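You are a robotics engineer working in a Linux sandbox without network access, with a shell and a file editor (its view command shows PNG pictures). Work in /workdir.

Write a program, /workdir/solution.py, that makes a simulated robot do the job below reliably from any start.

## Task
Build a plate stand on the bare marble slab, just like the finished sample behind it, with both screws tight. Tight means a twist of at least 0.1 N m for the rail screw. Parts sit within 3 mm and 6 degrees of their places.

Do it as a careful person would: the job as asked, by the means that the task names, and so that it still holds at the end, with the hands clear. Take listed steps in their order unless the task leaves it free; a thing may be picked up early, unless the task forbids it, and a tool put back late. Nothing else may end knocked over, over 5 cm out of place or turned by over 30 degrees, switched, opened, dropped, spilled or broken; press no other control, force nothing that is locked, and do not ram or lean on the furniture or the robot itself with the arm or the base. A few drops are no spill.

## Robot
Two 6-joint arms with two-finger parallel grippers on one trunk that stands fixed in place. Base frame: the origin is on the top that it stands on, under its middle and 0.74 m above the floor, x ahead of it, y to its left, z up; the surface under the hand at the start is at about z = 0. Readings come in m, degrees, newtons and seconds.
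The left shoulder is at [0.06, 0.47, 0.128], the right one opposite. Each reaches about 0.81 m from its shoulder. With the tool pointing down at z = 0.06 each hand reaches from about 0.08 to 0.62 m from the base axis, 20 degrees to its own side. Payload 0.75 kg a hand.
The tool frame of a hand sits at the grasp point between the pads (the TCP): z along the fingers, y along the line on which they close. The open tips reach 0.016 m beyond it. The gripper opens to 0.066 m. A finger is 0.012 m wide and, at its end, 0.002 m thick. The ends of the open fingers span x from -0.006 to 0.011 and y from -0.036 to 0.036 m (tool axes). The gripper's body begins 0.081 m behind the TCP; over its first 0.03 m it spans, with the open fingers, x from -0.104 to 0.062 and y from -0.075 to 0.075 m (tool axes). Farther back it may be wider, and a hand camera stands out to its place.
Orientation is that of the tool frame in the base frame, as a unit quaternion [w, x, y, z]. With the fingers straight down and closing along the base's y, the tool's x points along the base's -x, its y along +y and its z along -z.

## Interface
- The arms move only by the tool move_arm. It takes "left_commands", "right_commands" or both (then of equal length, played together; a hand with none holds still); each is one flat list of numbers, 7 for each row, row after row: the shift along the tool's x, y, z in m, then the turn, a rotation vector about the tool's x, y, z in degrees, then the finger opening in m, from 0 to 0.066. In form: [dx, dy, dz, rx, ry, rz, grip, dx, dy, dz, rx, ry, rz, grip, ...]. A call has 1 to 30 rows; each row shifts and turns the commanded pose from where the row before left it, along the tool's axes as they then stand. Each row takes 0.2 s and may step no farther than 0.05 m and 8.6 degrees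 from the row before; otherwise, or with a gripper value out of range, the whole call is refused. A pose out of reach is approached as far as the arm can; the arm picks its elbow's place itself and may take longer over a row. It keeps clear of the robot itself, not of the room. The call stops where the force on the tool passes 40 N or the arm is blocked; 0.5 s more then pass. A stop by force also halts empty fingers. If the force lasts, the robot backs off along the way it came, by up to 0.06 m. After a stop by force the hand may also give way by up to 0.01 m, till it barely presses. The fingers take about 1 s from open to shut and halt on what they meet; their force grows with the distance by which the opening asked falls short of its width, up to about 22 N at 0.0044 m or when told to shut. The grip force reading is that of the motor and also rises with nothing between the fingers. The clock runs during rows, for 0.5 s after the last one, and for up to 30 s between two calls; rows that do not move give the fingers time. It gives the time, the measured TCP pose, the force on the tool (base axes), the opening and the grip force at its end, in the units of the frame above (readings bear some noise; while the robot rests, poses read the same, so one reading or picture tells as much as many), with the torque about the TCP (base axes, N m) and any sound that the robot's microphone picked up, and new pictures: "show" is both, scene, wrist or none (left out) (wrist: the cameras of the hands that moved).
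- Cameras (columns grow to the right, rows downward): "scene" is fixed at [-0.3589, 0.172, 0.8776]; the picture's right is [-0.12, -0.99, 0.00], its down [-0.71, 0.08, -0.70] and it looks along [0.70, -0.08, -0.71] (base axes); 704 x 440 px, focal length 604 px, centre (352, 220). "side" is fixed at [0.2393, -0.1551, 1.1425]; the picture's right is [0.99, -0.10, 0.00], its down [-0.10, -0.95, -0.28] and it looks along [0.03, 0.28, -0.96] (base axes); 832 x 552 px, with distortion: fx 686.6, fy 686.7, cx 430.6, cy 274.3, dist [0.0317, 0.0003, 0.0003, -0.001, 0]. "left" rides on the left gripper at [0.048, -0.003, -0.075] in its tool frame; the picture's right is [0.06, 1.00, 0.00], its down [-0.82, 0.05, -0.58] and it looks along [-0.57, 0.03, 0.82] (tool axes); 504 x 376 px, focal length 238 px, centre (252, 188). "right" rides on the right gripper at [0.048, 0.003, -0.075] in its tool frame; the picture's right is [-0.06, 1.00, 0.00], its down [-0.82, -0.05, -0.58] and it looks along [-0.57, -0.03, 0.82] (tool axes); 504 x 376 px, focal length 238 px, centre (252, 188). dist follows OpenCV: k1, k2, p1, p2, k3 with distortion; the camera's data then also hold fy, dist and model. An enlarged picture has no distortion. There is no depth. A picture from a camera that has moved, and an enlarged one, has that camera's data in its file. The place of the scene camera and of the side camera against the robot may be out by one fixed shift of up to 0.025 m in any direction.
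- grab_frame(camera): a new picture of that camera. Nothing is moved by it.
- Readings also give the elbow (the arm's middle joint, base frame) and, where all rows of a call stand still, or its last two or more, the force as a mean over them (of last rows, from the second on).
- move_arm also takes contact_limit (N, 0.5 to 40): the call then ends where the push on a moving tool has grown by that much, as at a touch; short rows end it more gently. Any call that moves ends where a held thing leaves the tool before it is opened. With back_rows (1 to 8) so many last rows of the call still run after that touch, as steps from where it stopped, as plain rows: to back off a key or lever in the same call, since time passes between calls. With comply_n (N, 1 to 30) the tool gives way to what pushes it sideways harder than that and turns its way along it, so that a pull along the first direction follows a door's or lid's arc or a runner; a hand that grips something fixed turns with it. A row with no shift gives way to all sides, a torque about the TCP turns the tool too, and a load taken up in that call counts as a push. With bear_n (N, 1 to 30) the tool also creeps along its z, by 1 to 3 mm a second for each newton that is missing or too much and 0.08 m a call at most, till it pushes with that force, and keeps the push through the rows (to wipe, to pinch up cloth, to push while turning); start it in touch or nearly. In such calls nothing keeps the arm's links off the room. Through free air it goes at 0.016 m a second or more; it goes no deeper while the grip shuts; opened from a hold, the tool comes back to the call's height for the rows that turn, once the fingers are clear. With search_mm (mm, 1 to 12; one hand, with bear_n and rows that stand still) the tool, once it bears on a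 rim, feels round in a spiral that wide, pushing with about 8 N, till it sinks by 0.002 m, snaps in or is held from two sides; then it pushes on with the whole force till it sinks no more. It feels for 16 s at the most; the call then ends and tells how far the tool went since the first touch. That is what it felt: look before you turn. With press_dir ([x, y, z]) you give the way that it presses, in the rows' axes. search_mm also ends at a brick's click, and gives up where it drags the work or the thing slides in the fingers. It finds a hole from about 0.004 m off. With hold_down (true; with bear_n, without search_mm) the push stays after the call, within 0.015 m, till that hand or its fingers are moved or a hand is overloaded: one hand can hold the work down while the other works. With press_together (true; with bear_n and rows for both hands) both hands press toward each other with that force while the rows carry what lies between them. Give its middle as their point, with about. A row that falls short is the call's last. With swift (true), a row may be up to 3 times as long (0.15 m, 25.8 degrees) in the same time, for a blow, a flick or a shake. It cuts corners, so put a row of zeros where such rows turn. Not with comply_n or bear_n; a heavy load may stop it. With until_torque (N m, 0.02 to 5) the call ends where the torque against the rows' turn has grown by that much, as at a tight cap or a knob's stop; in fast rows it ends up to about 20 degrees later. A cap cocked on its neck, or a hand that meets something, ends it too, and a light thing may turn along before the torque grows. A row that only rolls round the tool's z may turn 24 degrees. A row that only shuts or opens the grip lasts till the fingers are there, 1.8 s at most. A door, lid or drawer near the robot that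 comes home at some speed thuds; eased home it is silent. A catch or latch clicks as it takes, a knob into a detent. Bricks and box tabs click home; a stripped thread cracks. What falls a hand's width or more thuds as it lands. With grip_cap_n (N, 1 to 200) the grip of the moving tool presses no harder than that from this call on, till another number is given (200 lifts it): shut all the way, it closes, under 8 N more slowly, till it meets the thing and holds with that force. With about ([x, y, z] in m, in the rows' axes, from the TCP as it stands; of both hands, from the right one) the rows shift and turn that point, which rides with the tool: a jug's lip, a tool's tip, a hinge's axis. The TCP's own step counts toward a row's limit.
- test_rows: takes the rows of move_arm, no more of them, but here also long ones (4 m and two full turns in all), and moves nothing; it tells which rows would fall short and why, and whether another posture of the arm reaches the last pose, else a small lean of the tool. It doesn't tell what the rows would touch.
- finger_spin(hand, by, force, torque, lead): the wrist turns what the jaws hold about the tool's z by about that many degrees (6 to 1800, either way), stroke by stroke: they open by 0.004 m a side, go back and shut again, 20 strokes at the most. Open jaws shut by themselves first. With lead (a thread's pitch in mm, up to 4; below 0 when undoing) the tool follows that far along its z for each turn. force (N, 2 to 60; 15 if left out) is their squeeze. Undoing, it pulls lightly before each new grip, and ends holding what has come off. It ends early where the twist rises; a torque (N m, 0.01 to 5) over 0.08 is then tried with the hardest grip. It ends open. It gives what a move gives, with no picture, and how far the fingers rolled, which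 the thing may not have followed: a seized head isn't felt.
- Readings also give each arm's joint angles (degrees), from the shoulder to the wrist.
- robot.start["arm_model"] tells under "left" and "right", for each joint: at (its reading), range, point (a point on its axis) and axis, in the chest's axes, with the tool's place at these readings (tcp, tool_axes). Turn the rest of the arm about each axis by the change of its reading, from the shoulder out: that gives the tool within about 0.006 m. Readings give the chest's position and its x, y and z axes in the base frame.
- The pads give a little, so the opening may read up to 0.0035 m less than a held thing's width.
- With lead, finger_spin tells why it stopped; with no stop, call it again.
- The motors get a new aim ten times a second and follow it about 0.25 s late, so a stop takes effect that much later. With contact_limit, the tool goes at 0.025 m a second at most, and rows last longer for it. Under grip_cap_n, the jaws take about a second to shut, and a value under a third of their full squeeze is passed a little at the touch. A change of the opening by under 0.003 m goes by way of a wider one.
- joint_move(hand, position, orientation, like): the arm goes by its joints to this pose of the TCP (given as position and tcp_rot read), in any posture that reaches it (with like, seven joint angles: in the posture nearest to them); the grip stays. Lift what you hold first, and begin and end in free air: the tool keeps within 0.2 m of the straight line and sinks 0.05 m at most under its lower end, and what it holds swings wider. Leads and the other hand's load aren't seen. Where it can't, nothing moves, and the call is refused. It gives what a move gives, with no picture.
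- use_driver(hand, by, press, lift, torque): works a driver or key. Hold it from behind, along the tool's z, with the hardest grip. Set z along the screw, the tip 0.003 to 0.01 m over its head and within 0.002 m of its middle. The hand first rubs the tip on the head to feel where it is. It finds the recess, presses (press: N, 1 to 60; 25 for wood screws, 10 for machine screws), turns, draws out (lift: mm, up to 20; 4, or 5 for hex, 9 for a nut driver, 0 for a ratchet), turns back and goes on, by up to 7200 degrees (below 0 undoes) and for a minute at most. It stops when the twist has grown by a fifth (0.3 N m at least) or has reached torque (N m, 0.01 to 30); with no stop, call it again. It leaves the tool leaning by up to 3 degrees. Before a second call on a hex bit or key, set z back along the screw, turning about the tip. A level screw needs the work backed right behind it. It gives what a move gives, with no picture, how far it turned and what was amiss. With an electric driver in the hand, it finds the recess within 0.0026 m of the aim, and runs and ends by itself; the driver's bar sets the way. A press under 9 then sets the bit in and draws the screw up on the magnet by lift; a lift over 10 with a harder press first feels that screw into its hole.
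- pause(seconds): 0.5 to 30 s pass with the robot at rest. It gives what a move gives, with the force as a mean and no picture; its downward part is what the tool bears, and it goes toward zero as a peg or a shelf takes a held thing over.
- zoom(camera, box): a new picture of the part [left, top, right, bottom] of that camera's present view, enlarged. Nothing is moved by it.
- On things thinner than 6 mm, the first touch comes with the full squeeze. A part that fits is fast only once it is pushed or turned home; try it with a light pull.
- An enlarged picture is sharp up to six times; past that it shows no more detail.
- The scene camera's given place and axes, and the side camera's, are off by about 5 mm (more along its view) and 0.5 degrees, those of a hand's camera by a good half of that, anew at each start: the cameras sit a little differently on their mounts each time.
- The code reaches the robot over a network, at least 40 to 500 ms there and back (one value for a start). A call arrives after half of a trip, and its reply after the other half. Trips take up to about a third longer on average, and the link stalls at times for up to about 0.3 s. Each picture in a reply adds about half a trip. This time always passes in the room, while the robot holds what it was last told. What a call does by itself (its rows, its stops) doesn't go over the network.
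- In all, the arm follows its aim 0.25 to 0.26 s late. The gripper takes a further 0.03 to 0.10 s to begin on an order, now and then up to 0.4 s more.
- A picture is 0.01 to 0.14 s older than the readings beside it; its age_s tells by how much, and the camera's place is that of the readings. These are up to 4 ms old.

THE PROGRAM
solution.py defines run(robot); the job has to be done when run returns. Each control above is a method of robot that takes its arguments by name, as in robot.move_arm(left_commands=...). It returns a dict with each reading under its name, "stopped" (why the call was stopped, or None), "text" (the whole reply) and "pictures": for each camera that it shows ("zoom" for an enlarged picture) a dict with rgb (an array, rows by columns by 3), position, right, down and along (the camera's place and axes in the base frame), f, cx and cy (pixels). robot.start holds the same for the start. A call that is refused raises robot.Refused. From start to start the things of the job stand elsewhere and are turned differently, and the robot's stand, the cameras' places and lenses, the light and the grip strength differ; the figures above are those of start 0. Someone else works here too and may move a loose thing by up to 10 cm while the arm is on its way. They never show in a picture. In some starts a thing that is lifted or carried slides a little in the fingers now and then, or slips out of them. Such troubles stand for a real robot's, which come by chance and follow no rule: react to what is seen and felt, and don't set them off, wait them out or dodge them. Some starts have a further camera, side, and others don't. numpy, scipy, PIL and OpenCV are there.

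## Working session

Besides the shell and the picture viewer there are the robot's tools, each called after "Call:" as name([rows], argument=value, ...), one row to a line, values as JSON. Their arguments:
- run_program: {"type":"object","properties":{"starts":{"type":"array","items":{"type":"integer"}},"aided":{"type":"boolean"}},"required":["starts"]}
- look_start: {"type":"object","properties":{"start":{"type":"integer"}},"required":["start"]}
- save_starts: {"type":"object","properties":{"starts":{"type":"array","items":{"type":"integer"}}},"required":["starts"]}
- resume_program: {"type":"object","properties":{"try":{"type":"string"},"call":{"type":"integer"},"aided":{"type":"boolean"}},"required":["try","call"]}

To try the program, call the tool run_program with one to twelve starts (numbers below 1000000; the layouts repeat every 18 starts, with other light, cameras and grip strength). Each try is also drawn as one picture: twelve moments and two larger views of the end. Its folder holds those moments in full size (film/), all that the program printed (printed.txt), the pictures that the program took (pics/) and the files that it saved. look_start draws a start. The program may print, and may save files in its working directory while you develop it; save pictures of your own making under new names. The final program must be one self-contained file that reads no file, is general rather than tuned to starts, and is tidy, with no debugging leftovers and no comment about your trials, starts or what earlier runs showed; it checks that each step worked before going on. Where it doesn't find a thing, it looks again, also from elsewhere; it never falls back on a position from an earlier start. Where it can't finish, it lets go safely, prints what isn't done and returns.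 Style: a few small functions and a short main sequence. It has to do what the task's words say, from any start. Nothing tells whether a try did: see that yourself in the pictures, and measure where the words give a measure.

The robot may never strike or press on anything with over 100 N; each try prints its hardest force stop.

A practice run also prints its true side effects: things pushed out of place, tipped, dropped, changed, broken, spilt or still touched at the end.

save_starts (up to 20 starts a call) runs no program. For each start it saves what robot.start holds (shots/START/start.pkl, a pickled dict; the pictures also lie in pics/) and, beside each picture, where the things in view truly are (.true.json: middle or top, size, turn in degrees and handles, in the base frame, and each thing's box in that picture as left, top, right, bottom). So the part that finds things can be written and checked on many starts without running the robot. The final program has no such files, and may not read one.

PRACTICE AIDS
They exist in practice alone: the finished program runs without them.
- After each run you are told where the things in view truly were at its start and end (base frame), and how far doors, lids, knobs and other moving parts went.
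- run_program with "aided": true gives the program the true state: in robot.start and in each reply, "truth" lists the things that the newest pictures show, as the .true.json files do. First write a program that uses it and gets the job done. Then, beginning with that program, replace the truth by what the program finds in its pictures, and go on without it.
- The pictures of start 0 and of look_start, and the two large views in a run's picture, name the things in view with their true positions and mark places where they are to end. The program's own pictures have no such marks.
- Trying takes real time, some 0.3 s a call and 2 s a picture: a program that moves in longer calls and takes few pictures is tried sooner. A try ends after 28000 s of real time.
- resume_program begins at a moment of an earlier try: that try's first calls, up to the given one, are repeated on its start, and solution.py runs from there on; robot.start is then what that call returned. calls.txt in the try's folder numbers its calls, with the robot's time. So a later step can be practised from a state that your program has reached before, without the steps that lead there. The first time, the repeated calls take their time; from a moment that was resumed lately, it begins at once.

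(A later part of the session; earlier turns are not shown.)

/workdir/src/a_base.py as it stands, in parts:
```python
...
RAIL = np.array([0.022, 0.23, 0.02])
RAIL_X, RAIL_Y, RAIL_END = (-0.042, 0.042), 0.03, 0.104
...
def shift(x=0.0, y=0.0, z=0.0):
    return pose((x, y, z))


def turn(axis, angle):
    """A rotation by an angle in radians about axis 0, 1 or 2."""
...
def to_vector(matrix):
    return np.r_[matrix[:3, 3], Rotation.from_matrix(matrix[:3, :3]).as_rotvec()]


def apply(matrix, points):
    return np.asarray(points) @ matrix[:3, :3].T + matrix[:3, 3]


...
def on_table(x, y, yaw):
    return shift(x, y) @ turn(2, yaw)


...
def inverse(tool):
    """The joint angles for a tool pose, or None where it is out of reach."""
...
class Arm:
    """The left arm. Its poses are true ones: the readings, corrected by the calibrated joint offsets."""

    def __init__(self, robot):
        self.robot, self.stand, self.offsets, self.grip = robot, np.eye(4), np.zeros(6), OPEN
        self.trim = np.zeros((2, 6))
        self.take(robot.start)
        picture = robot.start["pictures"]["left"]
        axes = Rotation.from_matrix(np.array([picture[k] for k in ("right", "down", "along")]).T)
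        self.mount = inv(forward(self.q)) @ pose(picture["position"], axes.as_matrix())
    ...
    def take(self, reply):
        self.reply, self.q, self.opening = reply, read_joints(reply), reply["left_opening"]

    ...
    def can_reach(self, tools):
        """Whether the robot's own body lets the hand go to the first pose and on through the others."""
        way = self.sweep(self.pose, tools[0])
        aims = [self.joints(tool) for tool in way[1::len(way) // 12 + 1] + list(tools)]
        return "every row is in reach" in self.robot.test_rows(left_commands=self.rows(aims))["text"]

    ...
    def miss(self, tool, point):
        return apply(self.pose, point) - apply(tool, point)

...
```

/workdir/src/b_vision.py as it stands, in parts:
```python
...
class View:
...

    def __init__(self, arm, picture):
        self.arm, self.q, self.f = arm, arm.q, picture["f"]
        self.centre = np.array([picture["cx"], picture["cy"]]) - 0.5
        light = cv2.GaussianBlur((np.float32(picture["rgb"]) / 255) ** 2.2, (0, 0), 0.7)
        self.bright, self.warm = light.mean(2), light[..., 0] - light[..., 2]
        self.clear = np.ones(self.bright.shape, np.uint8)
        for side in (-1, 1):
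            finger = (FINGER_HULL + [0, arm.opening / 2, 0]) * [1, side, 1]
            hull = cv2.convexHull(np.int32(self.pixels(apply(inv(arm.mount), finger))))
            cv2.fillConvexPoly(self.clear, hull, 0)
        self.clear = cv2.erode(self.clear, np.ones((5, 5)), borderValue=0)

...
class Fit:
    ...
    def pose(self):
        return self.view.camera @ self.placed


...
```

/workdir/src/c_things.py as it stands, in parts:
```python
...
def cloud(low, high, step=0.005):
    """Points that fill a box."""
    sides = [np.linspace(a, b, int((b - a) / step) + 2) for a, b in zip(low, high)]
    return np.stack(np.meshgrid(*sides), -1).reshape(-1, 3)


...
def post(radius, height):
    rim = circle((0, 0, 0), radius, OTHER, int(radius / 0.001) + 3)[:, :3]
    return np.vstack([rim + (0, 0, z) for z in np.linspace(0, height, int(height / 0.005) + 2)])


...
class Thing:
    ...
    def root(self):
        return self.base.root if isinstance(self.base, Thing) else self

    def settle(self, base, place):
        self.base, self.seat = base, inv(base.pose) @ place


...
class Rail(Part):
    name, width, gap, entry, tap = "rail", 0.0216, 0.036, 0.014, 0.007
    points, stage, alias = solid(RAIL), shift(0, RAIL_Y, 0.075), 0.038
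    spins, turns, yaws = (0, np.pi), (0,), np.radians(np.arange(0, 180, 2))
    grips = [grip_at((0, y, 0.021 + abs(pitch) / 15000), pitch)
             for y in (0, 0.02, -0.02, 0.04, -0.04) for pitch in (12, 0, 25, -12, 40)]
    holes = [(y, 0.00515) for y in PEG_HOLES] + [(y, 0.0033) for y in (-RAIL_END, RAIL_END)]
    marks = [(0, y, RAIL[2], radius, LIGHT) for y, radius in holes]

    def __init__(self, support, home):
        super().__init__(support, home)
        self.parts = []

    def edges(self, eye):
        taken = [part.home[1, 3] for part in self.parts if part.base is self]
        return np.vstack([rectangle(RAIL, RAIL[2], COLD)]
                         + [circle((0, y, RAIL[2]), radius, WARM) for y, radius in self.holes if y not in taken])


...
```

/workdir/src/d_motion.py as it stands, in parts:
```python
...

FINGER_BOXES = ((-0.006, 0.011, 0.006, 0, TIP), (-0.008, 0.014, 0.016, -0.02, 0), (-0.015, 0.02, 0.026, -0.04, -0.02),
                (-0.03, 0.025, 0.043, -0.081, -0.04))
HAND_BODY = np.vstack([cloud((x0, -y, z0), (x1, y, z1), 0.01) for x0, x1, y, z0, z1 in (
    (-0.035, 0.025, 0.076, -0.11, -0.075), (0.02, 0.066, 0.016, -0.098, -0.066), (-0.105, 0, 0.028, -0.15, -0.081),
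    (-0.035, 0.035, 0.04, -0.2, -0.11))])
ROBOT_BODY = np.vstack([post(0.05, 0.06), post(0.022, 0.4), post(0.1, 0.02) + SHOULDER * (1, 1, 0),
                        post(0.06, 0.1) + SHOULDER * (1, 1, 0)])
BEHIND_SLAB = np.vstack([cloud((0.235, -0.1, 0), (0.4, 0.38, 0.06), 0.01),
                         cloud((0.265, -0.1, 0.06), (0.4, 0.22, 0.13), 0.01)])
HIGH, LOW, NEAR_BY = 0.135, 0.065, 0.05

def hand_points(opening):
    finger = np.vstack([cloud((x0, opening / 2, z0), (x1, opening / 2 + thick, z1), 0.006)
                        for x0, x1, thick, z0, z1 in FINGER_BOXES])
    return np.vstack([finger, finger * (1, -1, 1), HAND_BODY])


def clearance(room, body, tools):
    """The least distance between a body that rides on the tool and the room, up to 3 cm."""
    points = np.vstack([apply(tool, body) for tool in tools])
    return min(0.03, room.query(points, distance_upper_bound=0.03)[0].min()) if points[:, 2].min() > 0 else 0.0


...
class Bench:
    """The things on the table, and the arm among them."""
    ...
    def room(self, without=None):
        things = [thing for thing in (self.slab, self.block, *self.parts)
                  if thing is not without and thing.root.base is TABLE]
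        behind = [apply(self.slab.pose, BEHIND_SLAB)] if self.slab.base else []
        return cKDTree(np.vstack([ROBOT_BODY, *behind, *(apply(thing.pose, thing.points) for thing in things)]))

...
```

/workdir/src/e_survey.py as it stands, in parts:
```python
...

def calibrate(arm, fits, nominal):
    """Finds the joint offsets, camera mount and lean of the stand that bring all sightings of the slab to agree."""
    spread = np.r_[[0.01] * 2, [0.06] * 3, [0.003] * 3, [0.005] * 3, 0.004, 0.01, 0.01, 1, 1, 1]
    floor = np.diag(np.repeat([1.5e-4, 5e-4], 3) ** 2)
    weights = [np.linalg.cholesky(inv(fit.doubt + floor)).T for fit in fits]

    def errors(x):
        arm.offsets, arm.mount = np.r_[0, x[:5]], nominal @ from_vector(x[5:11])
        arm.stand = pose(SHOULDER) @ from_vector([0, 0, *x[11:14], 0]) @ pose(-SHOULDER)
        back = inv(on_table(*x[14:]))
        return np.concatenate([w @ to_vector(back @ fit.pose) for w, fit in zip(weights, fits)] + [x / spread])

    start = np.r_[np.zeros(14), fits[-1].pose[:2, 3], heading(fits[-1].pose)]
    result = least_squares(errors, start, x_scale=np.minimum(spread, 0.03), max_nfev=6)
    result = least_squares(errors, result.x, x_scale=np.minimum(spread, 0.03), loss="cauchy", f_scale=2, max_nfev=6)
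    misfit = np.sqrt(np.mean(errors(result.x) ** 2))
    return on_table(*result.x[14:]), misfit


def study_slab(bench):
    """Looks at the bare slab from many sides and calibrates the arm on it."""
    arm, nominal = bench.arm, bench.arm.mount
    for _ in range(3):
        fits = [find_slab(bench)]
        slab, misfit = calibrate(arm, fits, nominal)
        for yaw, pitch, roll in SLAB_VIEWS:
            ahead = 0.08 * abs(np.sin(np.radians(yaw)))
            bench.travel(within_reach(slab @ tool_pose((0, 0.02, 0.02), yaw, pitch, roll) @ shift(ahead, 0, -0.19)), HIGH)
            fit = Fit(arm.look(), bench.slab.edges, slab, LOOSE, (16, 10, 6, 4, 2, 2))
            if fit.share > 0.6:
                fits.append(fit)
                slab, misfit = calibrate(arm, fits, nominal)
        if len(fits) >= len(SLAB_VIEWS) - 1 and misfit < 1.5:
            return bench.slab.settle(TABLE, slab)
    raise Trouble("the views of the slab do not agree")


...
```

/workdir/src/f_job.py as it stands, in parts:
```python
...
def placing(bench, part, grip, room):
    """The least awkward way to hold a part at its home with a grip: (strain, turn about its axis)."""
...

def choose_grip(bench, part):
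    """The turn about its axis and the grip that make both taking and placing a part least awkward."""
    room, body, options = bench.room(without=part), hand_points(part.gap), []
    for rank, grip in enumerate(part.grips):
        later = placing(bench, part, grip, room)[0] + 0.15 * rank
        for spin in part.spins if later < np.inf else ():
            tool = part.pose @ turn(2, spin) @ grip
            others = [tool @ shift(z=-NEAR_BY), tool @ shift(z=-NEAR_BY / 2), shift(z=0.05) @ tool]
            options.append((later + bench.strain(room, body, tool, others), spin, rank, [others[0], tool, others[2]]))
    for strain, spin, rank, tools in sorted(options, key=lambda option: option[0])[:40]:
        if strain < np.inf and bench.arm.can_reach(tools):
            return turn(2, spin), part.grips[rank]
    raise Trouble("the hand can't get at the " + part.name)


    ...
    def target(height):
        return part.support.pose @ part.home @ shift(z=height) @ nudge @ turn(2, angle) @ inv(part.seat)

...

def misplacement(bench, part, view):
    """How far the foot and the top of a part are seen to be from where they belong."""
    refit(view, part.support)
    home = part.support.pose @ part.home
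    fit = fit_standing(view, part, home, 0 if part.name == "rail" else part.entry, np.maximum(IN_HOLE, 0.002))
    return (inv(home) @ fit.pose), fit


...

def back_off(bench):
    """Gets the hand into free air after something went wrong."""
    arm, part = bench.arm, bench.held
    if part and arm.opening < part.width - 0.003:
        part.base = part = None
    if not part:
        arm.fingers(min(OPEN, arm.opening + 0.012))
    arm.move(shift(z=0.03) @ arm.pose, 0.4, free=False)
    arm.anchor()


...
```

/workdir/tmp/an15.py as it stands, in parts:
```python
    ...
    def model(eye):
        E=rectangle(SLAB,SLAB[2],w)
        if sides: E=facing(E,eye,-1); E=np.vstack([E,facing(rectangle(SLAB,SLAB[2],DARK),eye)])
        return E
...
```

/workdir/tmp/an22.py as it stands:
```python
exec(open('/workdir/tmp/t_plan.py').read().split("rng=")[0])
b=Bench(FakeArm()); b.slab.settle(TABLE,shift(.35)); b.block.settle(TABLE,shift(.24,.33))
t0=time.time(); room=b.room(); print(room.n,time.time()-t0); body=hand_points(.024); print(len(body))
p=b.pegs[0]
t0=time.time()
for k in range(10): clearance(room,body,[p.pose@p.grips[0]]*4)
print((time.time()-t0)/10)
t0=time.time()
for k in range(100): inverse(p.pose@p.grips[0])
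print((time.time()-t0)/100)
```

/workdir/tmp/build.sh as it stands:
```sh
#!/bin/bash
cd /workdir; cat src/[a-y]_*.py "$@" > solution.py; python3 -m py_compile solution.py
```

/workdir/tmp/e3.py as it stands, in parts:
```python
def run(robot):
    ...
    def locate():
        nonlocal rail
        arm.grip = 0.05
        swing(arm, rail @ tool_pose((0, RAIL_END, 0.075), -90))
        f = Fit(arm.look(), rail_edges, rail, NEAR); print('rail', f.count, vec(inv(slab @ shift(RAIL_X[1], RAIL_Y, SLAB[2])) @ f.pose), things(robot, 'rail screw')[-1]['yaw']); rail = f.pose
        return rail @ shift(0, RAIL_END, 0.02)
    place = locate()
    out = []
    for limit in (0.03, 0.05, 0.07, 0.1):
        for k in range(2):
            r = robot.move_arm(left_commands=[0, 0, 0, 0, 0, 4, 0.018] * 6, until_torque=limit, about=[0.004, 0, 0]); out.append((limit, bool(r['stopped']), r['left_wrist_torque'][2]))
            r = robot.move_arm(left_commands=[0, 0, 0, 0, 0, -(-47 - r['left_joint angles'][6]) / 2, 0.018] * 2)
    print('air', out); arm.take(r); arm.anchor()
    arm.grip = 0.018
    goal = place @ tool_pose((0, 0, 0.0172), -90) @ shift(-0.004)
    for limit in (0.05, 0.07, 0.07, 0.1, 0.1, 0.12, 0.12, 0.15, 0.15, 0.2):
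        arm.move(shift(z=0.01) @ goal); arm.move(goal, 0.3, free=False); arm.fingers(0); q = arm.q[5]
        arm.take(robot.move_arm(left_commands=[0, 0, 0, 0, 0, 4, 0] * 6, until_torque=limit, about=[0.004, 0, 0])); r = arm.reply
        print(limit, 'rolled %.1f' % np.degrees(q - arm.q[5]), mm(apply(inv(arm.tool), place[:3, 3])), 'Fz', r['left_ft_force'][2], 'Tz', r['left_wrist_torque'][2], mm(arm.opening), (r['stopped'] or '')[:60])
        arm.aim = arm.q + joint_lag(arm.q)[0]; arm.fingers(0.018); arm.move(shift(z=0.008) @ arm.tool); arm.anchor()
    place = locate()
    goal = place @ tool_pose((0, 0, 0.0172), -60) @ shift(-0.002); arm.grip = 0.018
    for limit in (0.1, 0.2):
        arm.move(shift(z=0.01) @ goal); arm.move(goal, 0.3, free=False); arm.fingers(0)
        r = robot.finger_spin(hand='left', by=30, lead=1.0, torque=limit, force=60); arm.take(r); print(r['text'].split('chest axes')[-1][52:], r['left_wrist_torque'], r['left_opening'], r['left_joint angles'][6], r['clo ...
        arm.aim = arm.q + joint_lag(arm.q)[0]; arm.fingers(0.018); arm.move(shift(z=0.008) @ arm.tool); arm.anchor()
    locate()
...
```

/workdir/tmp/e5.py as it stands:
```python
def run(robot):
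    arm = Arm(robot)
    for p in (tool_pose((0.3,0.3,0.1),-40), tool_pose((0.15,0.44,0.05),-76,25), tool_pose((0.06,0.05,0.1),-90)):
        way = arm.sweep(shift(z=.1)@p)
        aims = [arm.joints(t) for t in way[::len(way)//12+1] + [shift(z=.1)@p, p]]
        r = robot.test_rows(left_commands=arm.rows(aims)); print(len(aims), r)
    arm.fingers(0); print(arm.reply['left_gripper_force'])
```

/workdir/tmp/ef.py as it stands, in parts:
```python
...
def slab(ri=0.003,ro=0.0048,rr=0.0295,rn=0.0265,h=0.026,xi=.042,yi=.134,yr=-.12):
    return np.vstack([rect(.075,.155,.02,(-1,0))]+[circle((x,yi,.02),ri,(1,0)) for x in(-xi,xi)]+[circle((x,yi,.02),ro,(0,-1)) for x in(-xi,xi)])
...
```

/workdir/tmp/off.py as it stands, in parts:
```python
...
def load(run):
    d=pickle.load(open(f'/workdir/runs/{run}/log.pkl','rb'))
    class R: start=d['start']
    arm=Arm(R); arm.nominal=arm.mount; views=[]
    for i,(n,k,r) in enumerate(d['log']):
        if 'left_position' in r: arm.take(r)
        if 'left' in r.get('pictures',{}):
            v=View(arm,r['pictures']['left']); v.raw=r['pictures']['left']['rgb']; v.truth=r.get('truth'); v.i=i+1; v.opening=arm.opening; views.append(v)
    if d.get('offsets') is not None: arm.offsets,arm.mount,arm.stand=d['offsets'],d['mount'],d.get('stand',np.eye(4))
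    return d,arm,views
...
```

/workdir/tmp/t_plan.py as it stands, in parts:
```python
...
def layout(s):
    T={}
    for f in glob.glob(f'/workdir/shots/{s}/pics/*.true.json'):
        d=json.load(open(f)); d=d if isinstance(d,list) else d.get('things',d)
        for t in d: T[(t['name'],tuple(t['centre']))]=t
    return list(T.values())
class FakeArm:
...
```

```bash
cd /workdir; python3 - <<'E'
s=open('src/c_things.py').read()
s=s.replace('''    """Points that fill a box."""
    sides = [np.linspace(a, b, int((b - a) / step) + 2) for a, b in zip(low, high)]
    return np.stack(np.meshgrid(*sides), -1).reshape(-1, 3)
''','''    """Points on the faces of a box."""
    sides = [np.linspace(a, b, int((b - a) / step) + 2) for a, b in zip(low, high)]
    points = np.stack(np.meshgrid(*sides), -1).reshape(-1, 3)
    return points[((points == low) | (points == high)).any(1)]
''')
open('src/c_things.py','w').write(s)
s=open('src/d_motion.py').read()
s=s.replace("(x1, opening / 2 + thick, z1), 0.006)","(x1, opening / 2 + thick, z1), 0.005 - z0 / 12)")
s=s.replace("(x1, y, z1), 0.01) for","(x1, y, z1), 0.012) for")
s=s.replace('''    return min(0.03, room.query(points, distance_upper_bound=0.03)[0].min()) if points[:, 2].min() > 0 else 0.0
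''','''    gap = room.query(points[points[:, 2] < 0.15], distance_upper_bound=0.02)[0].min(initial=0.02)
    return gap if points[:, 2].min() > 0 else 0.0
''').replace("up to 3 cm","up to 2 cm").replace("post(0.022, 0.4)","post(0.022, 0.17)")
open('src/d_motion.py','w').write(s)
E
python3 tmp/an22.py; timeout 500 python3 -u tmp/t_plan.py
```

```text
12978 0.0032851696014404297
1610
0.0014675140380859375
4.001140594482422e-05
0 b0 q8,-14 c20 >-60 | r0 q15,-80 c20 >-90 | r15 q13,-86 c14 >-90 | s0 q0,149 c7 >-90 | s0 q0,-22 c10 >-90 | p0 q28,-97 c18 >-60 | p1 q1,-5 c20 >-75 | p1 q10,-51 c16 >-60 | p1 q-1,5 c16 >-75 [] 4s
1 b0 q6,-11 c20 >-60 | r0 q13,-65 c16 >-90 | RAIL!! | s0 q0,118 c7 >-90 | s0 q0,-54 c10 >-90 | p0 q24,-121 c18 >-60 | p1 q2,-9 c20 >-75 | p1 q14,-99 c16 >-60 | p1 q1,-4 c16 >-75 ['RAIL!!'] 4s
2 b0 q5,-8 c20 >-60 | r0 q11,-41 c20 >-90 | r0 q14,-93 c20 >-90 | s0 q0,122 c7 >-90 | s0 q0,-51 c10 >-90 | p0 q26,-116 c18 >-60 | p1 q0,-3 c20 >-75 | p1 q15,-91 c16 >-60 | p1 q0,2 c16 >-75 [] 4s
3 b0 q-20,37 c20 >-60 | r0 q15,-73 c20 >-90 | r0 q13,-69 c19 >-90 | s0 q0,127 c7 >-90 | s0 q0,-43 c10 >-90 | p0 q24,-123 c18 >-60 | p1 q0,2 c20 >-75 | p1 q14,-99 c16 >-60 | p1 q2,-9 c16 >-75 [] 3s
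4 b0 q-2,4 c20 >-60 | RAIL!! | r5 q12,-64 c16 >-90 | s0 q0,127 c7 >-90 | s0 q0,-45 c10 >-90 | p0 q26,-113 c18 >-60 | p1 q0,3 c20 >-75 | p1 q15,-86 c16 >-60 | p1 q2,-9 c16 >-75 ['RAIL!!'] 3s
5 b0 q7,-12 c20 >-60 | r0 q16,-90 c20 >-90 | r0 q12,-61 c16 >-90 | s0 q0,146 c7 >-90 | s0 q0,-24 c10 >-90 | p0 q27,-103 c18 >-60 | p1 q2,-9 c20 >-75 | p1 q11,-61 c16 >-60 | p1 q0,2 c16 >-75 [] 3s
6 b0 q7,-11 c20 >-60 | r0 q-16,110 c20 >-90 | r22 q-21,124 c3 >-90 | s0 q0,104 c7 >-90 | s0 q0,-72 c10 >-90 | p0 q23,-118 c18 >-60 | p1 q1,-7 c20 >-75 | p1 q-14,91 c15 >-60 | p1 q1,-6 c16 >-75 [] 3s
7 b0 q-28,57 c20 >-60 | r5 q12,-65 c8 >-90 | r0 q14,-73 c11 >-90 | s0 q0,130 c7 >-90 | s0 q0,-42 c10 >-90 | p0 q27,-112 c18 >-60 | p1 q-1,7 c20 >-75 | p1 q14,-83 c16 >-60 | p1 q1,-5 c16 >-75 [] 3s
8 b0 q-9,13 c20 >-60 | r15 q16,-96 c19 >-90 | r5 q13,-73 c11 >-90 | s0 q0,115 c7 >-90 | s0 q0,-57 c10 >-90 | p0 q23,-126 c18 >-60 | p1 q-1,5 c20 >-75 | p1 q-15,94 c15 >-60 | p1 q2,-10 c16 >-75 [] 4s
9 b2 q-4,9 c20 >-75 | r0 q16,-100 c20 >-90 | r0 q15,-101 c20 >-90 | s0 q0,167 c7 >-90 | s0 q0,-2 c10 >-90 | p1 q4,-22 c17 >-60 | p1 q0,1 c20 >-75 | p2 q0,-7 c16 >-75 | p1 q1,-4 c17 >-75 [] 4s
10 b0 q33,-119 c20 >-60 | r0 q-5,18 c20 >-90 | r0 q13,-83 c4 >-90 | s0 q0,133 c7 >-90 | s0 q0,-39 c10 >-90 | p0 q28,-106 c18 >-60 | p1 q1,-7 c20 >-75 | p1 q14,-74 c16 >-60 | p1 q0,0 c16 >-75 [] 3s
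11 b0 q-6,10 c20 >-60 | r0 q15,-101 c20 >-90 | r0 q12,-61 c20 >-90 | s0 q0,141 c7 >-90 | s0 q0,-28 c10 >-90 | p0 q25,-114 c18 >-60 | p1 q0,2 c20 >-75 | p1 q11,-62 c12 >-60 | p1 q1,-5 c16 >-75 [] 4s
12 b0 q-7,13 c19 >-60 | r0 q-13,70 c20 >-90 | r0 q8,-30 c20 >-90 | s0 q0,143 c7 >-90 | s0 q0,-29 c10 >-90 | p0 q29,-95 c18 >-60 | p1 q-1,6 c20 >-75 | p1 q12,-55 c16 >-60 | p1 q1,-4 c16 >-75 [] 4s
13 b2 q4,-10 c20 >-75 | r0 q12,-47 c20 >-90 | r0 q-16,96 c20 >-90 | s0 q0,42 c3 >-90 | s0 q0,4 c10 >-90 | p0 q5,-11 c18 >-60 | p1 q0,-3 c20 >-75 | p1 q2,-8 c16 >-75 | p1 q-1,7 c17 >-75 [] 4s
14 b0 q6,-11 c20 >-60 | r19 q-25,148 c5 >-90 | r0 q-14,101 c20 >-90 | s0 q0,143 c7 >-90 | s0 q0,-28 c10 >-90 | p0 q28,-102 c18 >-60 | p1 q-1,5 c20 >-75 | p1 q12,-63 c16 >-60 | p1 q0,-3 c16 >-75 [] 4s
15 b0 q-6,10 c20 >-60 | r0 q16,-70 c20 >-90 | r17 q-26,107 c10 >-90 | s0 q0,124 c7 >-90 | s0 q0,-49 c10 >-90 | p0 q26,-112 c18 >-60 | p1 q0,0 c20 >-75 | p1 q15,-87 c16 >-60 | p1 q-1,5 c16 >-75 [] 3s
16 b0 q-32,46 c20 >-60 | r0 q14,-72 c15 >-90 | r0 q13,-88 c20 >-90 | s0 q0,132 c7 >-90 | s0 q0,-40 c10 >-90 | p0 q28,-104 c18 >-60 | p1 q1,-8 c20 >-75 | p1 q14,-73 c16 >-60 | p1 q0,-1 c16 >-75 [] 4s
17 b0 q8,-14 c20 >-60 | r0 q17,-95 c9 >-90 | r0 q8,-40 c20 >-90 | s0 q0,125 c7 >-90 | s0 q0,-48 c10 >-90 | p0 q26,-112 c18 >-60 | p1 q0,0 c20 >-75 | p1 q15,-86 c16 >-60 | p1 q-1,7 c16 >-75 [] 3s
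```

```bash
cd /workdir; cat > tmp/an23.py <<'E'
exec(open('/workdir/tmp/t_plan.py').read().split("rng=")[0])
for s in (1,4,6,14,10,7):
    T=layout(s); g=lambda n:[t for t in T if n in t['name']]
    for t in g('beech'):
        R=on_table(*t['centre'][:2],np.radians(t['yaw']-90))
        if R[1,1]<0: R=R@turn(2,np.pi)
        P=apply(inv(R),[p['centre'] for p in g('long peg')])[:,:2]; Q=apply(inv(R),[p['centre'] for p in g('short peg')])[:,:2]
        if min(abs(P[:,0]).min(),abs(Q[:,0]).min())<.1: print(s,t['centre'],(P[np.argsort(P[:,1])]*1000).round().astype(int).tolist(),(Q[np.argsort(Q[:,1])]*1000).round().astype(int).tolist()[::4])
E
python3 tmp/an23.py
```

```text
1 [0.41, 0.288, 0.01] [[-97, 32], [-83, 65], [-70, 98], [-56, 132], [-42, 165]] [[-141, 50], [-87, 183]]
4 [0.39, 0.305, 0.01] [[-56, 3], [-57, 39], [-58, 75], [-59, 111], [-59, 147]] [[-104, 1], [-107, 145]]
6 [0.539, 0.296, 0.01] [[-146, -43], [-129, -13], [-110, 19], [-92, 49], [-74, 81]] [[-187, -20], [-115, 104]]
14 [0.35, 0.306, 0.01] [[-61, -28], [-67, 7], [-73, 43], [-79, 78], [-85, 114]] [[-109, -36], [-133, 106]]
7 [0.404, 0.311, 0.01] [[-99, -18], [-93, 17], [-87, 53], [-81, 88], [-76, 123]] [[-146, -11], [-123, 131]]
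```

```bash
cd /workdir; python3 - <<'E'
s=open('src/d_motion.py').read()
a=s.index("BEHIND_SLAB ="); b=s.index("HIGH, LOW")
s=s[:a]+'''BEHIND_SLAB = np.vstack([cloud((x, -0.1, 0), (0.4, y, z), 0.01)
                         for x, y, z in ((0.235, 0.22, 0.02), (0.255, 0.38, 0.06), (0.265, 0.22, 0.13))])
'''+s[b:]
open('src/d_motion.py','w').write(s)
E
cat > tmp/an23.py <<'E'
exec(open('/workdir/tmp/t_plan.py').read().split("rng=")[0])
for s in (1,4,14):
    T=layout(s); g=lambda n:[t for t in T if n in t['name']]
    b=Bench(FakeArm()); b.slab.settle(TABLE,shift(.35)); b.beaker.settle(b.slab,b.slab.pose@b.beaker.home)
    for r,t in zip(b.rails,g('beech')): r.settle(TABLE,on_table(*t['centre'][:2],np.radians(t['yaw']-90)))
    L,S=(np.mean([t['centre'][:2] for t in g(n)],0) for n in ('long peg','short peg'))
    b.block.settle(TABLE,on_table(*(L+S)/2,np.arctan2(*(L-S)[::-1])))
    for p in b.rails:
        room=b.room(without=p); body=hand_points(p.gap); print(s,p.pose[:2,3],'later',np.array([placing(b,p,G,room)[0] for G in p.grips]).round(0))
        for spin in p.spins:
            o=[]
            for G in p.grips:
                tool=p.pose@turn(2,spin)@G; al=[tool,tool @ shift(z=-NEAR_BY), tool @ shift(z=-NEAR_BY / 2), shift(z=0.05) @ tool]
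                o.append('%d%s'%(clearance(room,body,al)*1000,'' if all(map(reachable,al)) else 'x'))
            print('    ',' '.join(o))
E
python3 tmp/an23.py
```

```text
1 [0.41 0.29] later [ 5.  6.  6. inf  4.  5.  6.  6. inf  4.  5.  6.  6. inf  4.  5.  6.  5.  6.  5.  5. inf  6. inf  4.]
     17 16 20 5 20 20 19 20 16 20 16 4 17 2 20 20 20 20 19 16 3 3 16 1 18
     16 18 3 20 0 4 16 2 17 0 18 20 15 20 2 2 3 1 16 0 20 20 16 20 3
1 [0.56 0.35] later [ 5.  6.  6.  6.  4.  5.  6.  6.  6.  5.  5.  6.  6. inf  4.  5.  6.  5.  6.  5.  5.  6.  6. inf  4.]
     1 1 1 1 0 1 1 1 1 0 1 1 1 1 1 3 2 3 3 2 0 1 0 1 0
     2 1 0 1 2 1 1 1 1 1 0 1 0 3 2 1 1 2 1 2 2 3 2 3 2
4 [0.39 0.3 ] later [ 5.  6.  6. inf  4.  5.  6.  6. inf  4.  5.  6.  6. inf  4.  5.  6.  5.  6.  5.  5. inf  6. inf  4.]
     0 1 0 0 1 0 0 1 0 2 0 1 0 1 1 1 1 1 0 1 0 1 0 0 1
     0 1 0 1 0 0 1 0 0 0 1 1 0 2 1 0 0 0 0 0 1 1 0 1 0
4 [0.52 0.36] later [ 5.  6.  6.  6.  4.  5.  6.  6.  6.  5.  5.  6.  6. inf  4.  5.  6.  5.  6.  5.  5.  6.  6. inf  4.]
     20 20 20 16 20 20 20 20 20 20 17 11 20 8 20 20 20 20 20 20 10 4 17 3 20
     20 20 17 20 8 14 17 9 20 1x 20 20 20 20 8 6 9 1 13 2x 20 20 20 20 13
14 [0.35 0.31] later [ 5.  6.  6. inf  4.  5.  6.  6. inf  4.  5.  6.  6. inf  4.  5.  6.  5.  6.  5.  5. inf  6. inf  4.]
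     1 0 0 1 1 0 1 0 0 0 1 0 0 1 1 1 1 1 1 5 1 0 1 1 1
     0 0 1 1 1 0 0 0 1 0 0 1 0 1 1 0 0 0 1 1 0 2 0 1 0
14 [0.46 0.38] later [ 5.  6.  6.  6.  4.  5.  6.  6.  6.  5.  5.  6.  6. inf  4.  5.  6.  5.  6.  5.  5.  6.  6. inf  4.]
     20 20 20 20 20 20 20 20 20 20 20 20 20 20 20 20 20 20 20 20 20 20 20 20 20
     20 20 20 20 20 20 20 20 20 20 20 20 20 20 20 20 20 20 20 20 20 20 20 20 20
```

```bash
cd /workdir; cat > tmp/an24.py <<'E'
exec(open('/workdir/tmp/t_plan.py').read().split("rng=")[0])
for s in (4,):
    T=layout(s); g=lambda n:[t for t in T if n in t['name']]
    b=Bench(FakeArm()); b.slab.settle(TABLE,shift(.35)); b.beaker.settle(b.slab,b.slab.pose@b.beaker.home)
    for r,t in zip(b.rails,g('beech')): r.settle(TABLE,on_table(*t['centre'][:2],np.radians(t['yaw']-90)))
    L,S=(np.mean([t['centre'][:2] for t in g(n)],0) for n in ('long peg','short peg'))
    b.block.settle(TABLE,on_table(*(L+S)/2,np.arctan2(*(L-S)[::-1])))
    p=b.rails[0]; room=b.room(without=p); body=hand_points(p.gap)
    for spin in p.spins:
      for k in (15,16,17,20,21,22):
        tool=p.pose@turn(2,spin)@p.grips[k]
        d,i=room.query(apply(tool,body)); j=d.argmin(); print(round(spin),k,tool[:3,3]*1000,'%.1f'%(d[j]*1000),body[j]*1000,room.data[i[j]]*1000)
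E
python3 tmp/an24.py
```

```text
0 15 [390.   268.91  22.63] 1.1 [ 3. 34.  0.] [354.96 265.52  22.  ]
0 16 [390. 269.  21.] 1.3 [ 8.5 34.   0. ] [355.17 260.64  22.  ]
0 17 [390.   268.63  24.36] 1.1 [14. 34.  0.] [355.37 255.75  17.6 ]
0 20 [390.   348.91  22.63] 0.8 [ 25.    50.25 -81.  ] [340.17 308.27  96.68]
0 21 [390. 349.  21.] 1.5 [  5.    52.62 -75.  ] [338.67 344.24  96.68]
0 22 [390.   348.63  24.36] 0.9 [-19.    61.   -50.25] [328.68 343.82  77.59]
3 15 [390.   341.09  22.63] 0.7 [ -8.   -61.   -50.25] [328.68 343.82  72.82]
3 16 [390. 341.  21.] 0.4 [  3.   -61.   -70.75] [328.68 343.82  91.91]
3 17 [390.   341.37  24.36] 0.5 [-30.   -61.   -70.75] [328.68 343.82 101.45]
3 20 [390.   261.09  22.63] 1.8 [  3. -34.   0.] [354.96 265.52  22.  ]
3 21 [390. 261.  21.] 1.8 [ 14. -34.   0.] [354.56 275.3   22.  ]
3 22 [390.   261.37  24.36] 0.4 [ 14.   -50.25 -81.  ] [340.17 308.27  91.91]
```

```bash
cd /workdir; python3 - <<'E'
s=open('src/d_motion.py').read()
a=s.index("FINGER_BOXES ="); b=s.index("HAND_BODY")
s=s[:a]+'''FINGER_SECTIONS = np.array([(-0.081, -0.03, 0.025, 0.043), (-0.04, -0.015, 0.02, 0.026), (-0.02, -0.008, 0.014, 0.016),
                            (0, -0.006, 0.011, 0.007), (TIP, -0.006, 0.011, 0.003)])
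'''+s[b:]
a=s.index("    finger = np.vstack([cloud((x0, opening"); b=s.index("    return np.vstack([finger, finger")
s=s[:a]+'''    levels = np.linspace(-0.081, TIP, 17)
    sections = zip(*(np.interp(levels, FINGER_SECTIONS[:, 0], column) for column in FINGER_SECTIONS.T))
    finger = np.array([(x, opening / 2 + y, z) for z, x0, x1, thick in sections
                       for x in np.linspace(x0, x1, 5) for y in np.linspace(0, thick, 3)])
'''+s[b:]
open('src/d_motion.py','w').write(s)
s=open('src/c_things.py').read()
s=s.replace('"rail", 0.0216, 0.036,','"rail", 0.0216, 0.033,')
open('src/c_things.py','w').write(s)
E
python3 tmp/an23.py;  timeout 500 python3 -u tmp/t_plan.py 1 | cut -c1-130
```

```text
1 [0.41 0.29] later [ 4.  5.  5. inf  4.  4.  5.  5. inf  4.  4.  5.  5. inf  4.  4.  5.  5.  5.  4.  4. inf  5. inf  4.]
     17 16 20 5 20 20 19 20 16 20 16 4 17 2 20 20 20 20 19 16 3 3 16 1 18
     16 18 3 20 0 4 16 2 17 0 18 20 15 20 2 2 3 1 16 0 20 20 16 20 3
1 [0.56 0.35] later [ 4.  5.  5.  5.  4.  4.  5.  5.  5.  5.  4.  5.  5. inf  4.  4.  5.  5.  5.  5.  4.  5.  5. inf  4.]
     3 2 4 2 2 6 4 7 3 0 1 1 1 1 1 8 6 4 3 2 2 2 1 3 1
     2 3 2 4 3 1 2 1 1 2 3 4 1 7 3 3 1 2 1 5 4 7 3 10 0
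4 [0.39 0.3 ] later [ 4.  5.  5. inf  4.  4.  5.  5. inf  4.  4.  5.  5. inf  4.  4.  5.  5.  5.  4.  4. inf  5. inf  4.]
     1 0 0 0 7 3 1 9 1 8 0 1 1 1 1 9 1 8 0 8 0 1 1 1 1
     1 1 0 1 1 1 1 0 1 0 1 1 0 10 0 0 1 1 0 0 1 10 1 9 1
4 [0.52 0.36] later [ 4.  5.  5.  5.  4.  4.  5.  5.  5.  5.  4.  5.  5. inf  4.  4.  5.  5.  5.  5.  4.  5.  5. inf  4.]
     20 20 20 20 20 20 20 20 20 20 20 20 20 18 20 20 20 20 20 20 20 20 20 3 20
     20 20 20 20 8 20 20 19 20 8x 20 20 20 20 8 20 20 12 20 2x 20 20 20 20 13
14 [0.35 0.31] later [ 4.  5.  5. inf  4.  4.  5.  5. inf  4.  4.  5.  5. inf  4.  4.  5.  5.  5.  4.  4. inf  5. inf  4.]
     1 0 1 1 1 1 0 1 0 5 1 0 1 1 1 1 1 4 0 10 1 0 1 1 1
     0 0 1 1 1 0 0 0 1 0 0 1 2 1 1 0 0 0 1 1 0 1 0 3 0
14 [0.46 0.38] later [ 4.  5.  5.  5.  4.  4.  5.  5.  5.  5.  4.  5.  5. inf  4.  4.  5.  5.  5.  5.  4.  5.  5. inf  4.]
     20 20 20 20 20 20 20 20 20 20 20 20 20 20 20 20 20 20 20 20 20 20 20 20 20
     20 20 20 20 20 20 20 20 20 20 20 20 20 20 20 20 20 20 20 20 20 20 20 20 20
0 b0 q-8,13 c20 >-60 | r0 q14,-83 c20 >-90 | r5 q12,-85 c12 >-90 | s0 q0,144 c10 >-90 | s0 q0,2 c9 >-90 | p0 q5,-11 c9 >-60 | p1 q
1 b0 q7,-12 c20 >-60 | r0 q13,-64 c16 >-90 | r15 q-11,104 c8 >-90 | s0 q0,117 c10 >-90 | s0 q0,-12 c10 >-90 | p0 q25,-119 c18 >-60
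2 b0 q5,-9 c20 >-60 | r0 q12,-44 c20 >-90 | r0 q13,-93 c20 >-90 | s0 q0,122 c10 >-90 | s0 q0,-7 c10 >-90 | p0 q26,-115 c18 >-60 | 
3 b0 q-6,11 c20 >-60 | r0 q15,-74 c20 >-90 | r0 q13,-71 c20 >-90 | s0 q0,130 c10 >-90 | s0 q0,4 c10 >-90 | p0 q23,-125 c18 >-60 | 
4 b0 q0,1 c20 >-60 | r4 q-29,142 c7 >-90 | r0 q12,-62 c20 >-90 | s0 q0,126 c10 >-90 | s0 q0,-2 c10 >-90 | p0 q26,-114 c18 >-60 | p
5 b0 q5,-9 c20 >-60 | r0 q16,-88 c20 >-90 | r0 q11,-59 c20 >-90 | s0 q0,147 c10 >-90 | s0 q0,5 c9 >-90 | p0 q28,-99 c18 >-60 | p1 
6 b0 q4,-6 c20 >-60 | r0 q16,-110 c20 >-90 | r0 q12,-73 c13 >-90 | s0 q0,107 c10 >-90 | s0 q0,-24 c10 >-90 | p0 q24,-118 c18 >-60 
7 b0 q-9,15 c20 >-60 | r0 q12,-63 c20 >-90 | r0 q15,-72 c11 >-90 | s0 q0,134 c10 >-90 | s0 q0,6 c10 >-90 | p0 q26,-114 c18 >-60 | 
8 b0 q-4,7 c20 >-60 | r15 q15,-97 c20 >-90 | r0 q12,-71 c19 >-90 | s0 q0,112 c10 >-90 | s0 q0,-17 c10 >-90 | p0 q22,-128 c18 >-60 
9 b2 q3,-8 c20 >-75 | r0 q17,-97 c20 >-90 | r0 q16,-100 c20 >-90 | s0 q0,144 c6 >-90 | s0 q0,3 c10 >-90 | p1 q4,-20 c20 >-75 | p1 
10 b0 q37,-109 c20 >-60 | r0 q-5,20 c20 >-90 | r0 q13,-81 c20 >-90 | s0 q0,136 c10 >-90 | s0 q0,7 c10 >-90 | p0 q28,-103 c18 >-60 
11 b0 q-7,11 c20 >-60 | r0 q15,-102 c20 >-90 | r0 q12,-62 c20 >-90 | s0 q0,143 c10 >-90 | s0 q0,2 c9 >-90 | p0 q25,-116 c18 >-60 |
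12 b0 q8,-15 c20 >-60 | r0 q-13,71 c20 >-90 | r0 q7,-27 c20 >-90 | s0 q0,145 c10 >-90 | s0 q0,2 c9 >-90 | p0 q29,-95 c18 >-60 | p1
13 b2 q2,-7 c20 >-75 | r0 q11,-41 c20 >-90 | r0 q-16,98 c20 >-90 | s0 q0,-146 c6 >-90 | s0 q0,10 c10 >-90 | p1 q-1,8 c20 >-75 | p1
14 b0 q4,-8 c20 >-60 | r19 q-24,149 c10 >-90 | r0 q-14,103 c20 >-90 | s0 q0,146 c10 >-90 | s0 q0,4 c9 >-90 | p0 q3,-8 c9 >-60 | p1
15 b0 q-7,12 c20 >-60 | r0 q15,-67 c20 >-90 | r0 q-13,93 c20 >-90 | s0 q0,125 c10 >-90 | s0 q0,-3 c10 >-90 | p0 q26,-113 c18 >-60 
16 b0 q38,-55 c20 >-60 | r0 q14,-73 c17 >-90 | r0 q14,-90 c20 >-90 | s0 q0,133 c10 >-90 | s0 q0,5 c10 >-90 | p0 q28,-107 c18 >-60 
17 b0 q7,-12 c20 >-60 | r0 q17,-91 c17 >-90 | r0 q8,-38 c20 >-90 | s0 q0,127 c10 >-90 | s0 q0,-1 c10 >-90 | p0 q27,-111 c18 >-60 |
```

```bash
cd /workdir; cp tmp/dev.py old/dev1.py; cp tmp/off.py old/off1.py; cat > tmp/dev.py <<'E'


# ======== development tracing
import pickle, time, traceback
np.set_printoptions(suppress=True, linewidth=220, precision=1)
DEV = SimpleNamespace(calls=0, log=[], fits=[], states={}, trace=open('trace.txt', 'w'), truth=[], bench=None, stats=[], tag='', taps=0, first=0, stack=[])
def T(*a): print(DEV.calls, *a, file=DEV.trace, flush=True)
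def mm(v): return (np.array(v) * 1000).round(1)
def vec(M): e = to_vector(M); return np.r_[e[:3] * 1000, np.degrees(e[3:])].round(1)
class Spy:
    def __init__(s, robot):
        s.r = robot; s.start = robot.start; s.Refused = robot.Refused; DEV.truth = robot.start.get('truth', [])
    def __getattr__(s, name):
        def call(**k):
            try: r = getattr(s.r, name)(**k)
            except Exception as e:
                T('REFUSED', name, e); raise
            DEV.calls += 1
            if r.get('truth'): DEV.truth = r['truth']
            DEV.log.append((name, k, {a: b for a, b in r.items() if a != 'pictures'}))
            extra = [l for l in r['text'].split('\n') if not l.startswith(('clock', 'left_', 'right_', 'chest', 'left joints allow', 'every row'))]
            if extra: T('   !', name, ' / '.join(extra)[:260], 'F', r.get('left_ft_force'))
            return r
        return call
def nearest(part):
    c = [t for t in DEV.truth if part.name in t['name'].split()[-1]]
    if not c or not DEV.bench.slab.base or part.root.base is None: return ''
    p = apply(DEV.W, part.pose[:3, 3]); t = min(c, key=lambda t: norm(np.array(t['centre'][:2]) - p[:2]))
    return 'true %s z%s tilt %s yaw %s' % (mm(t['centre'][:2]), mm(t['foot_top_z']), t['tilt'], t['yaw'])
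def save_state(b):
    things = [b.slab, b.block, *b.parts]; a = b.arm
    code = lambda base: None if base is None else 'T' if base is TABLE else 'A' if base is a else things.index(base)
    DEV.states[DEV.calls] = dict(arm={k: np.array(getattr(a, k)).tolist() for k in ('offsets', 'mount', 'stand', 'trim', 'aim', 'grip')}, W=DEV.W.tolist(),
                                 things=[(code(t.base), None if t.seat is None else t.seat.tolist(), getattr(t, 'home', np.eye(4)).tolist()) for t in things])
def wrap(name, before=None, after=None, owner=None):
    f = getattr(owner, name) if owner else globals()[name]
    def g(*a, **k):
        if before: before(*a, **k)
        DEV.stack.append(name)
        try: r = f(*a, **k)
        except Trouble as e:
            if not hasattr(e, 'told'): e.told = 1; T('TROUBLE in', name, ':', e); DEV.stats.append('!%d' % DEV.calls)
            raise
        finally: DEV.stack.pop()
        if after: after(r, *a, **k)
        return r
    setattr(owner, name, g) if owner else globals().__setitem__(name, g)
def fit_done(r, fit, view, model, guess, *a, **k):
    DEV.fits.append(dict(call=view.call, where='/'.join(DEV.stack[-2:]), edges=np.float32(model(inv(fit.placed)[:3, 3])), placed=fit.placed, count=fit.count, share=fit.share, guess=inv(view.camera) @ guess))
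    DEV.last = fit
def view_made(r, view, arm, picture): view.call = DEV.calls; DEV.log[-1][2]['view'] = dict(camera=view.camera, f=view.f, centre=view.centre, mount=arm.mount, opening=arm.opening, q=arm.q)
def slab_known(r, b):
    DEV.bench = b; a = b.arm; DEV.W = np.eye(4); T('calibrated', np.degrees(a.offsets), vec(b.slab.pose), 'misfit %.2f n %d' % DEV.misfit)
def surveyed(r, b, things):
    T('survey', *['%s %s' % (t.name, vec(t.pose)[[0, 1, 5]]) for t in things])
    c = [t for t in DEV.truth if t['name'] == 'rail screw']
    if len(things) > 1 and c: DEV.W = shift(*(0.35, 0) if np.mean([t['centre'][0] for t in c]) > 0.15 else (0.25, 0.05 * (c[0]['centre'][1] > 0.14))) @ inv(b.slab.pose)
def mounting(b, part): DEV.bench = b; save_state(b); DEV.taps = 0; T('=== mount', part.name, b.parts.index(part))
def lowered(r, arm, target, foot, heights):
    DEV.taps += len(heights) == 1 and 1
    T('   lower to', mm(heights[-1]), 'at', mm(r), 'miss', mm(arm.miss(target(r), foot)[:2]), 'F', arm.reply['left_ft_force'], 'op', mm(arm.opening))
def refitted(r, view, thing, *a):
    f = max([f for f in DEV.fits[-3:] if f['call'] == view.call and f['where'].endswith('refit')][-(3 if len(a) > 1 else 1):], key=lambda f: f['count'])
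    T('   refit', thing.name, r, f['count'], '%.2f' % f['share'], vec(inv(f['guess']) @ f['placed']))
def inspecting(b, part, view): DEV.seat = part.seat
def inspected(r, b, part, view):
    f = max([f for f in DEV.fits if f['call'] == view.call and 'inspect' in f['where']], key=lambda f: f['count'])
    T('   in hand', f['count'], '%.2f' % f['share'], vec(inv(DEV.seat) @ part.seat), nearest(part))
def placed(r, b, part, view): T('   off', r[1].count, '%.2f' % r[1].share, vec(r[0]), nearest(part))
def chosen(r, b, part): T('   grip', [k for k, G in enumerate(part.grips) if G is r[1]], 'q', np.degrees(inverse(part.pose @ r[0] @ r[1])))
wrap('__init__', after=fit_done, owner=Fit); wrap('__init__', after=view_made, owner=View)
wrap('calibrate', after=lambda r, arm, fits, n: setattr(DEV, 'misfit', (r[1], len(fits))))
wrap('study_slab', after=slab_known); wrap('survey', after=surveyed)
wrap('mount', mounting, lambda r, b, p: DEV.stats.append(p.name[0] + str(DEV.taps)))
wrap('lower', after=lowered); wrap('refit', after=refitted); wrap('inspect', inspecting, inspected); wrap('misplacement', after=placed)
wrap('choose_grip', after=chosen)
wrap('locate', after=lambda r, b, p: T('   located', DEV.last.count, '%.2f' % DEV.last.share, vec(p.seat) if p.root is not p else '', nearest(p)))
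wrap('fetch', after=lambda r, b, p: T('   holding op', mm(b.arm.opening), b.arm.reply['left_gripper_force']))
wrap('insert'); wrap('release'); wrap('back_off'); wrap('tighten', lambda b, p: save_state(b))
wrap('seize', after=lambda r, b, s, x, roll: T('   seize', r, mm(apply(inv(b.arm.pose), apply(s.support.pose, (0, RAIL_END, RAIL[2])))), 'op', mm(b.arm.opening), 'Fz', b.arm.reply['left_ft_force'][2]))
wrap('roll', after=lambda r, arm, *a, **k: T('   roll', a, 'q5 %.0f' % np.degrees(arm.q[5]), 'Tz', arm.reply['left_wrist_torque'][2], 'Fz', arm.reply['left_ft_force'][2], 'op', mm(arm.opening)), owner=Arm)
real_run = run
def resumed(robot):
    arm = Arm.__new__(Arm); arm.robot, arm.anchored = robot, True
    for k, v in ST['arm'].items(): setattr(arm, k, np.array(v) if k != 'grip' else v)
    arm.take(robot.start); b = Bench(arm); things = [b.slab, b.block, *b.parts]; DEV.W = np.array(ST['W']); DEV.bench = b
    for t, (base, seat, home) in zip(things, ST['things']):
        t.base = None if base is None else TABLE if base == 'T' else arm if base == 'A' else things[base]
        t.seat = None if seat is None else np.array(seat); t.home = np.array(home)
    return b
def run(robot):
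    t0 = time.time(); robot = Spy(robot)
    try: experiment(robot) if 'experiment' in globals() else real_run(robot)
    except Exception: T(traceback.format_exc()); print(traceback.format_exc()[-400:])
    print(' '.join(DEV.stats), '| %d calls %.0f s' % (DEV.calls, time.time() - t0))
    pickle.dump(dict(log=DEV.log, fits=DEV.fits, states=DEV.states), open('log.pkl', 'wb'))
E
tmp/build.sh tmp/dev.py
```

```text
(no output)
```

Call:
run_program(starts=[0], aided=true)

```text
start 0: the program ran to its end; ended at 278 s after 165 calls; force stops 0; side effects: none; picture: runs/021_start0/film.png
truly, at the start (base frame, m): beech rail middle [0.41, 0.314, 0.01], turned 90.0 degrees; short peg middle [0.198, 0.403, 0.039], turned 104.0 degrees; short peg middle [0.207, 0.368, 0.039], turned 104.0 degrees; short peg middle [0.216, 0.333, 0.039], turned 104.0 degrees; short peg middle [0.224, 0.298, 0.039], turned 104.0 degrees; short peg middle [0.233, 0.264, 0.039], turned 104.0 degrees; beech rail middle [0.556, 0.374, 0.01], turned -83.0 degrees; long peg middle [0.245, 0.415, 0.059], turned 104.0 degrees; long peg middle [0.254, 0.38, 0.059], turned 104.0 degrees; long peg middle [0.262, 0.345, 0.059], turned 104.0 degrees; long peg middle [0.271, 0.31, 0.059], turned 104.0 degrees; long peg middle [0.28, 0.275, 0.059], turned 104.0 degrees; cutlery beaker middle [0.487, 0.129, 0.043], turned -62.0 degrees; rail screw middle [0.243, 0.225, 0.022], turned 104.0 degrees; rail screw middle [0.289, 0.236, 0.022], turned 104.0 degrees; filter bowl middle [0.36, -0.428, 0.08], turned -90.0 degrees
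truly, at the end (base frame, m): beech rail middle [0.31, 0.03, 0.028], turned 89.0 degrees; short peg middle [0.198, 0.403, 0.039], turned 104.0 degrees; short peg middle [0.207, 0.368, 0.039], turned 104.0 degrees; short peg middle [0.216, 0.333, 0.039], turned 104.0 degrees; short peg middle [0.224, 0.298, 0.039], turned 104.0 degrees; short peg middle [0.233, 0.264, 0.039], turned 104.0 degrees; beech rail middle [0.393, 0.028, 0.036], turned -90.0 degrees; long peg middle [0.245, 0.415, 0.059], turned 104.0 degrees; long peg middle [0.254, 0.38, 0.059], turned 104.0 degrees; long peg middle [0.262, 0.345, 0.059], turned 104.0 degrees; long peg middle [0.271, 0.31, 0.059], turned 104.0 degrees; long peg middle [0.28, 0.275, 0.059], turned 104.0 degrees; cutlery beaker middle [0.35, -0.121, 0.061], turned -77.0 degrees; rail screw middle [0.243, 0.225, 0.022], turned 104.0 degrees; rail screw middle [0.289, 0.236, 0.022], turned 104.0 degrees; filter bowl middle [0.36, -0.428, 0.08], turned -90.0 degrees
Trying again: the rail is not home
Trying again: the screw is not where it was
Trying again: the screw is not where it was
Trying again: the screw is not where it was
Not done: the screw is not where it was
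b1 !81 r1 r1 !116 !132 !149 !165 | 165 calls 307 s
```

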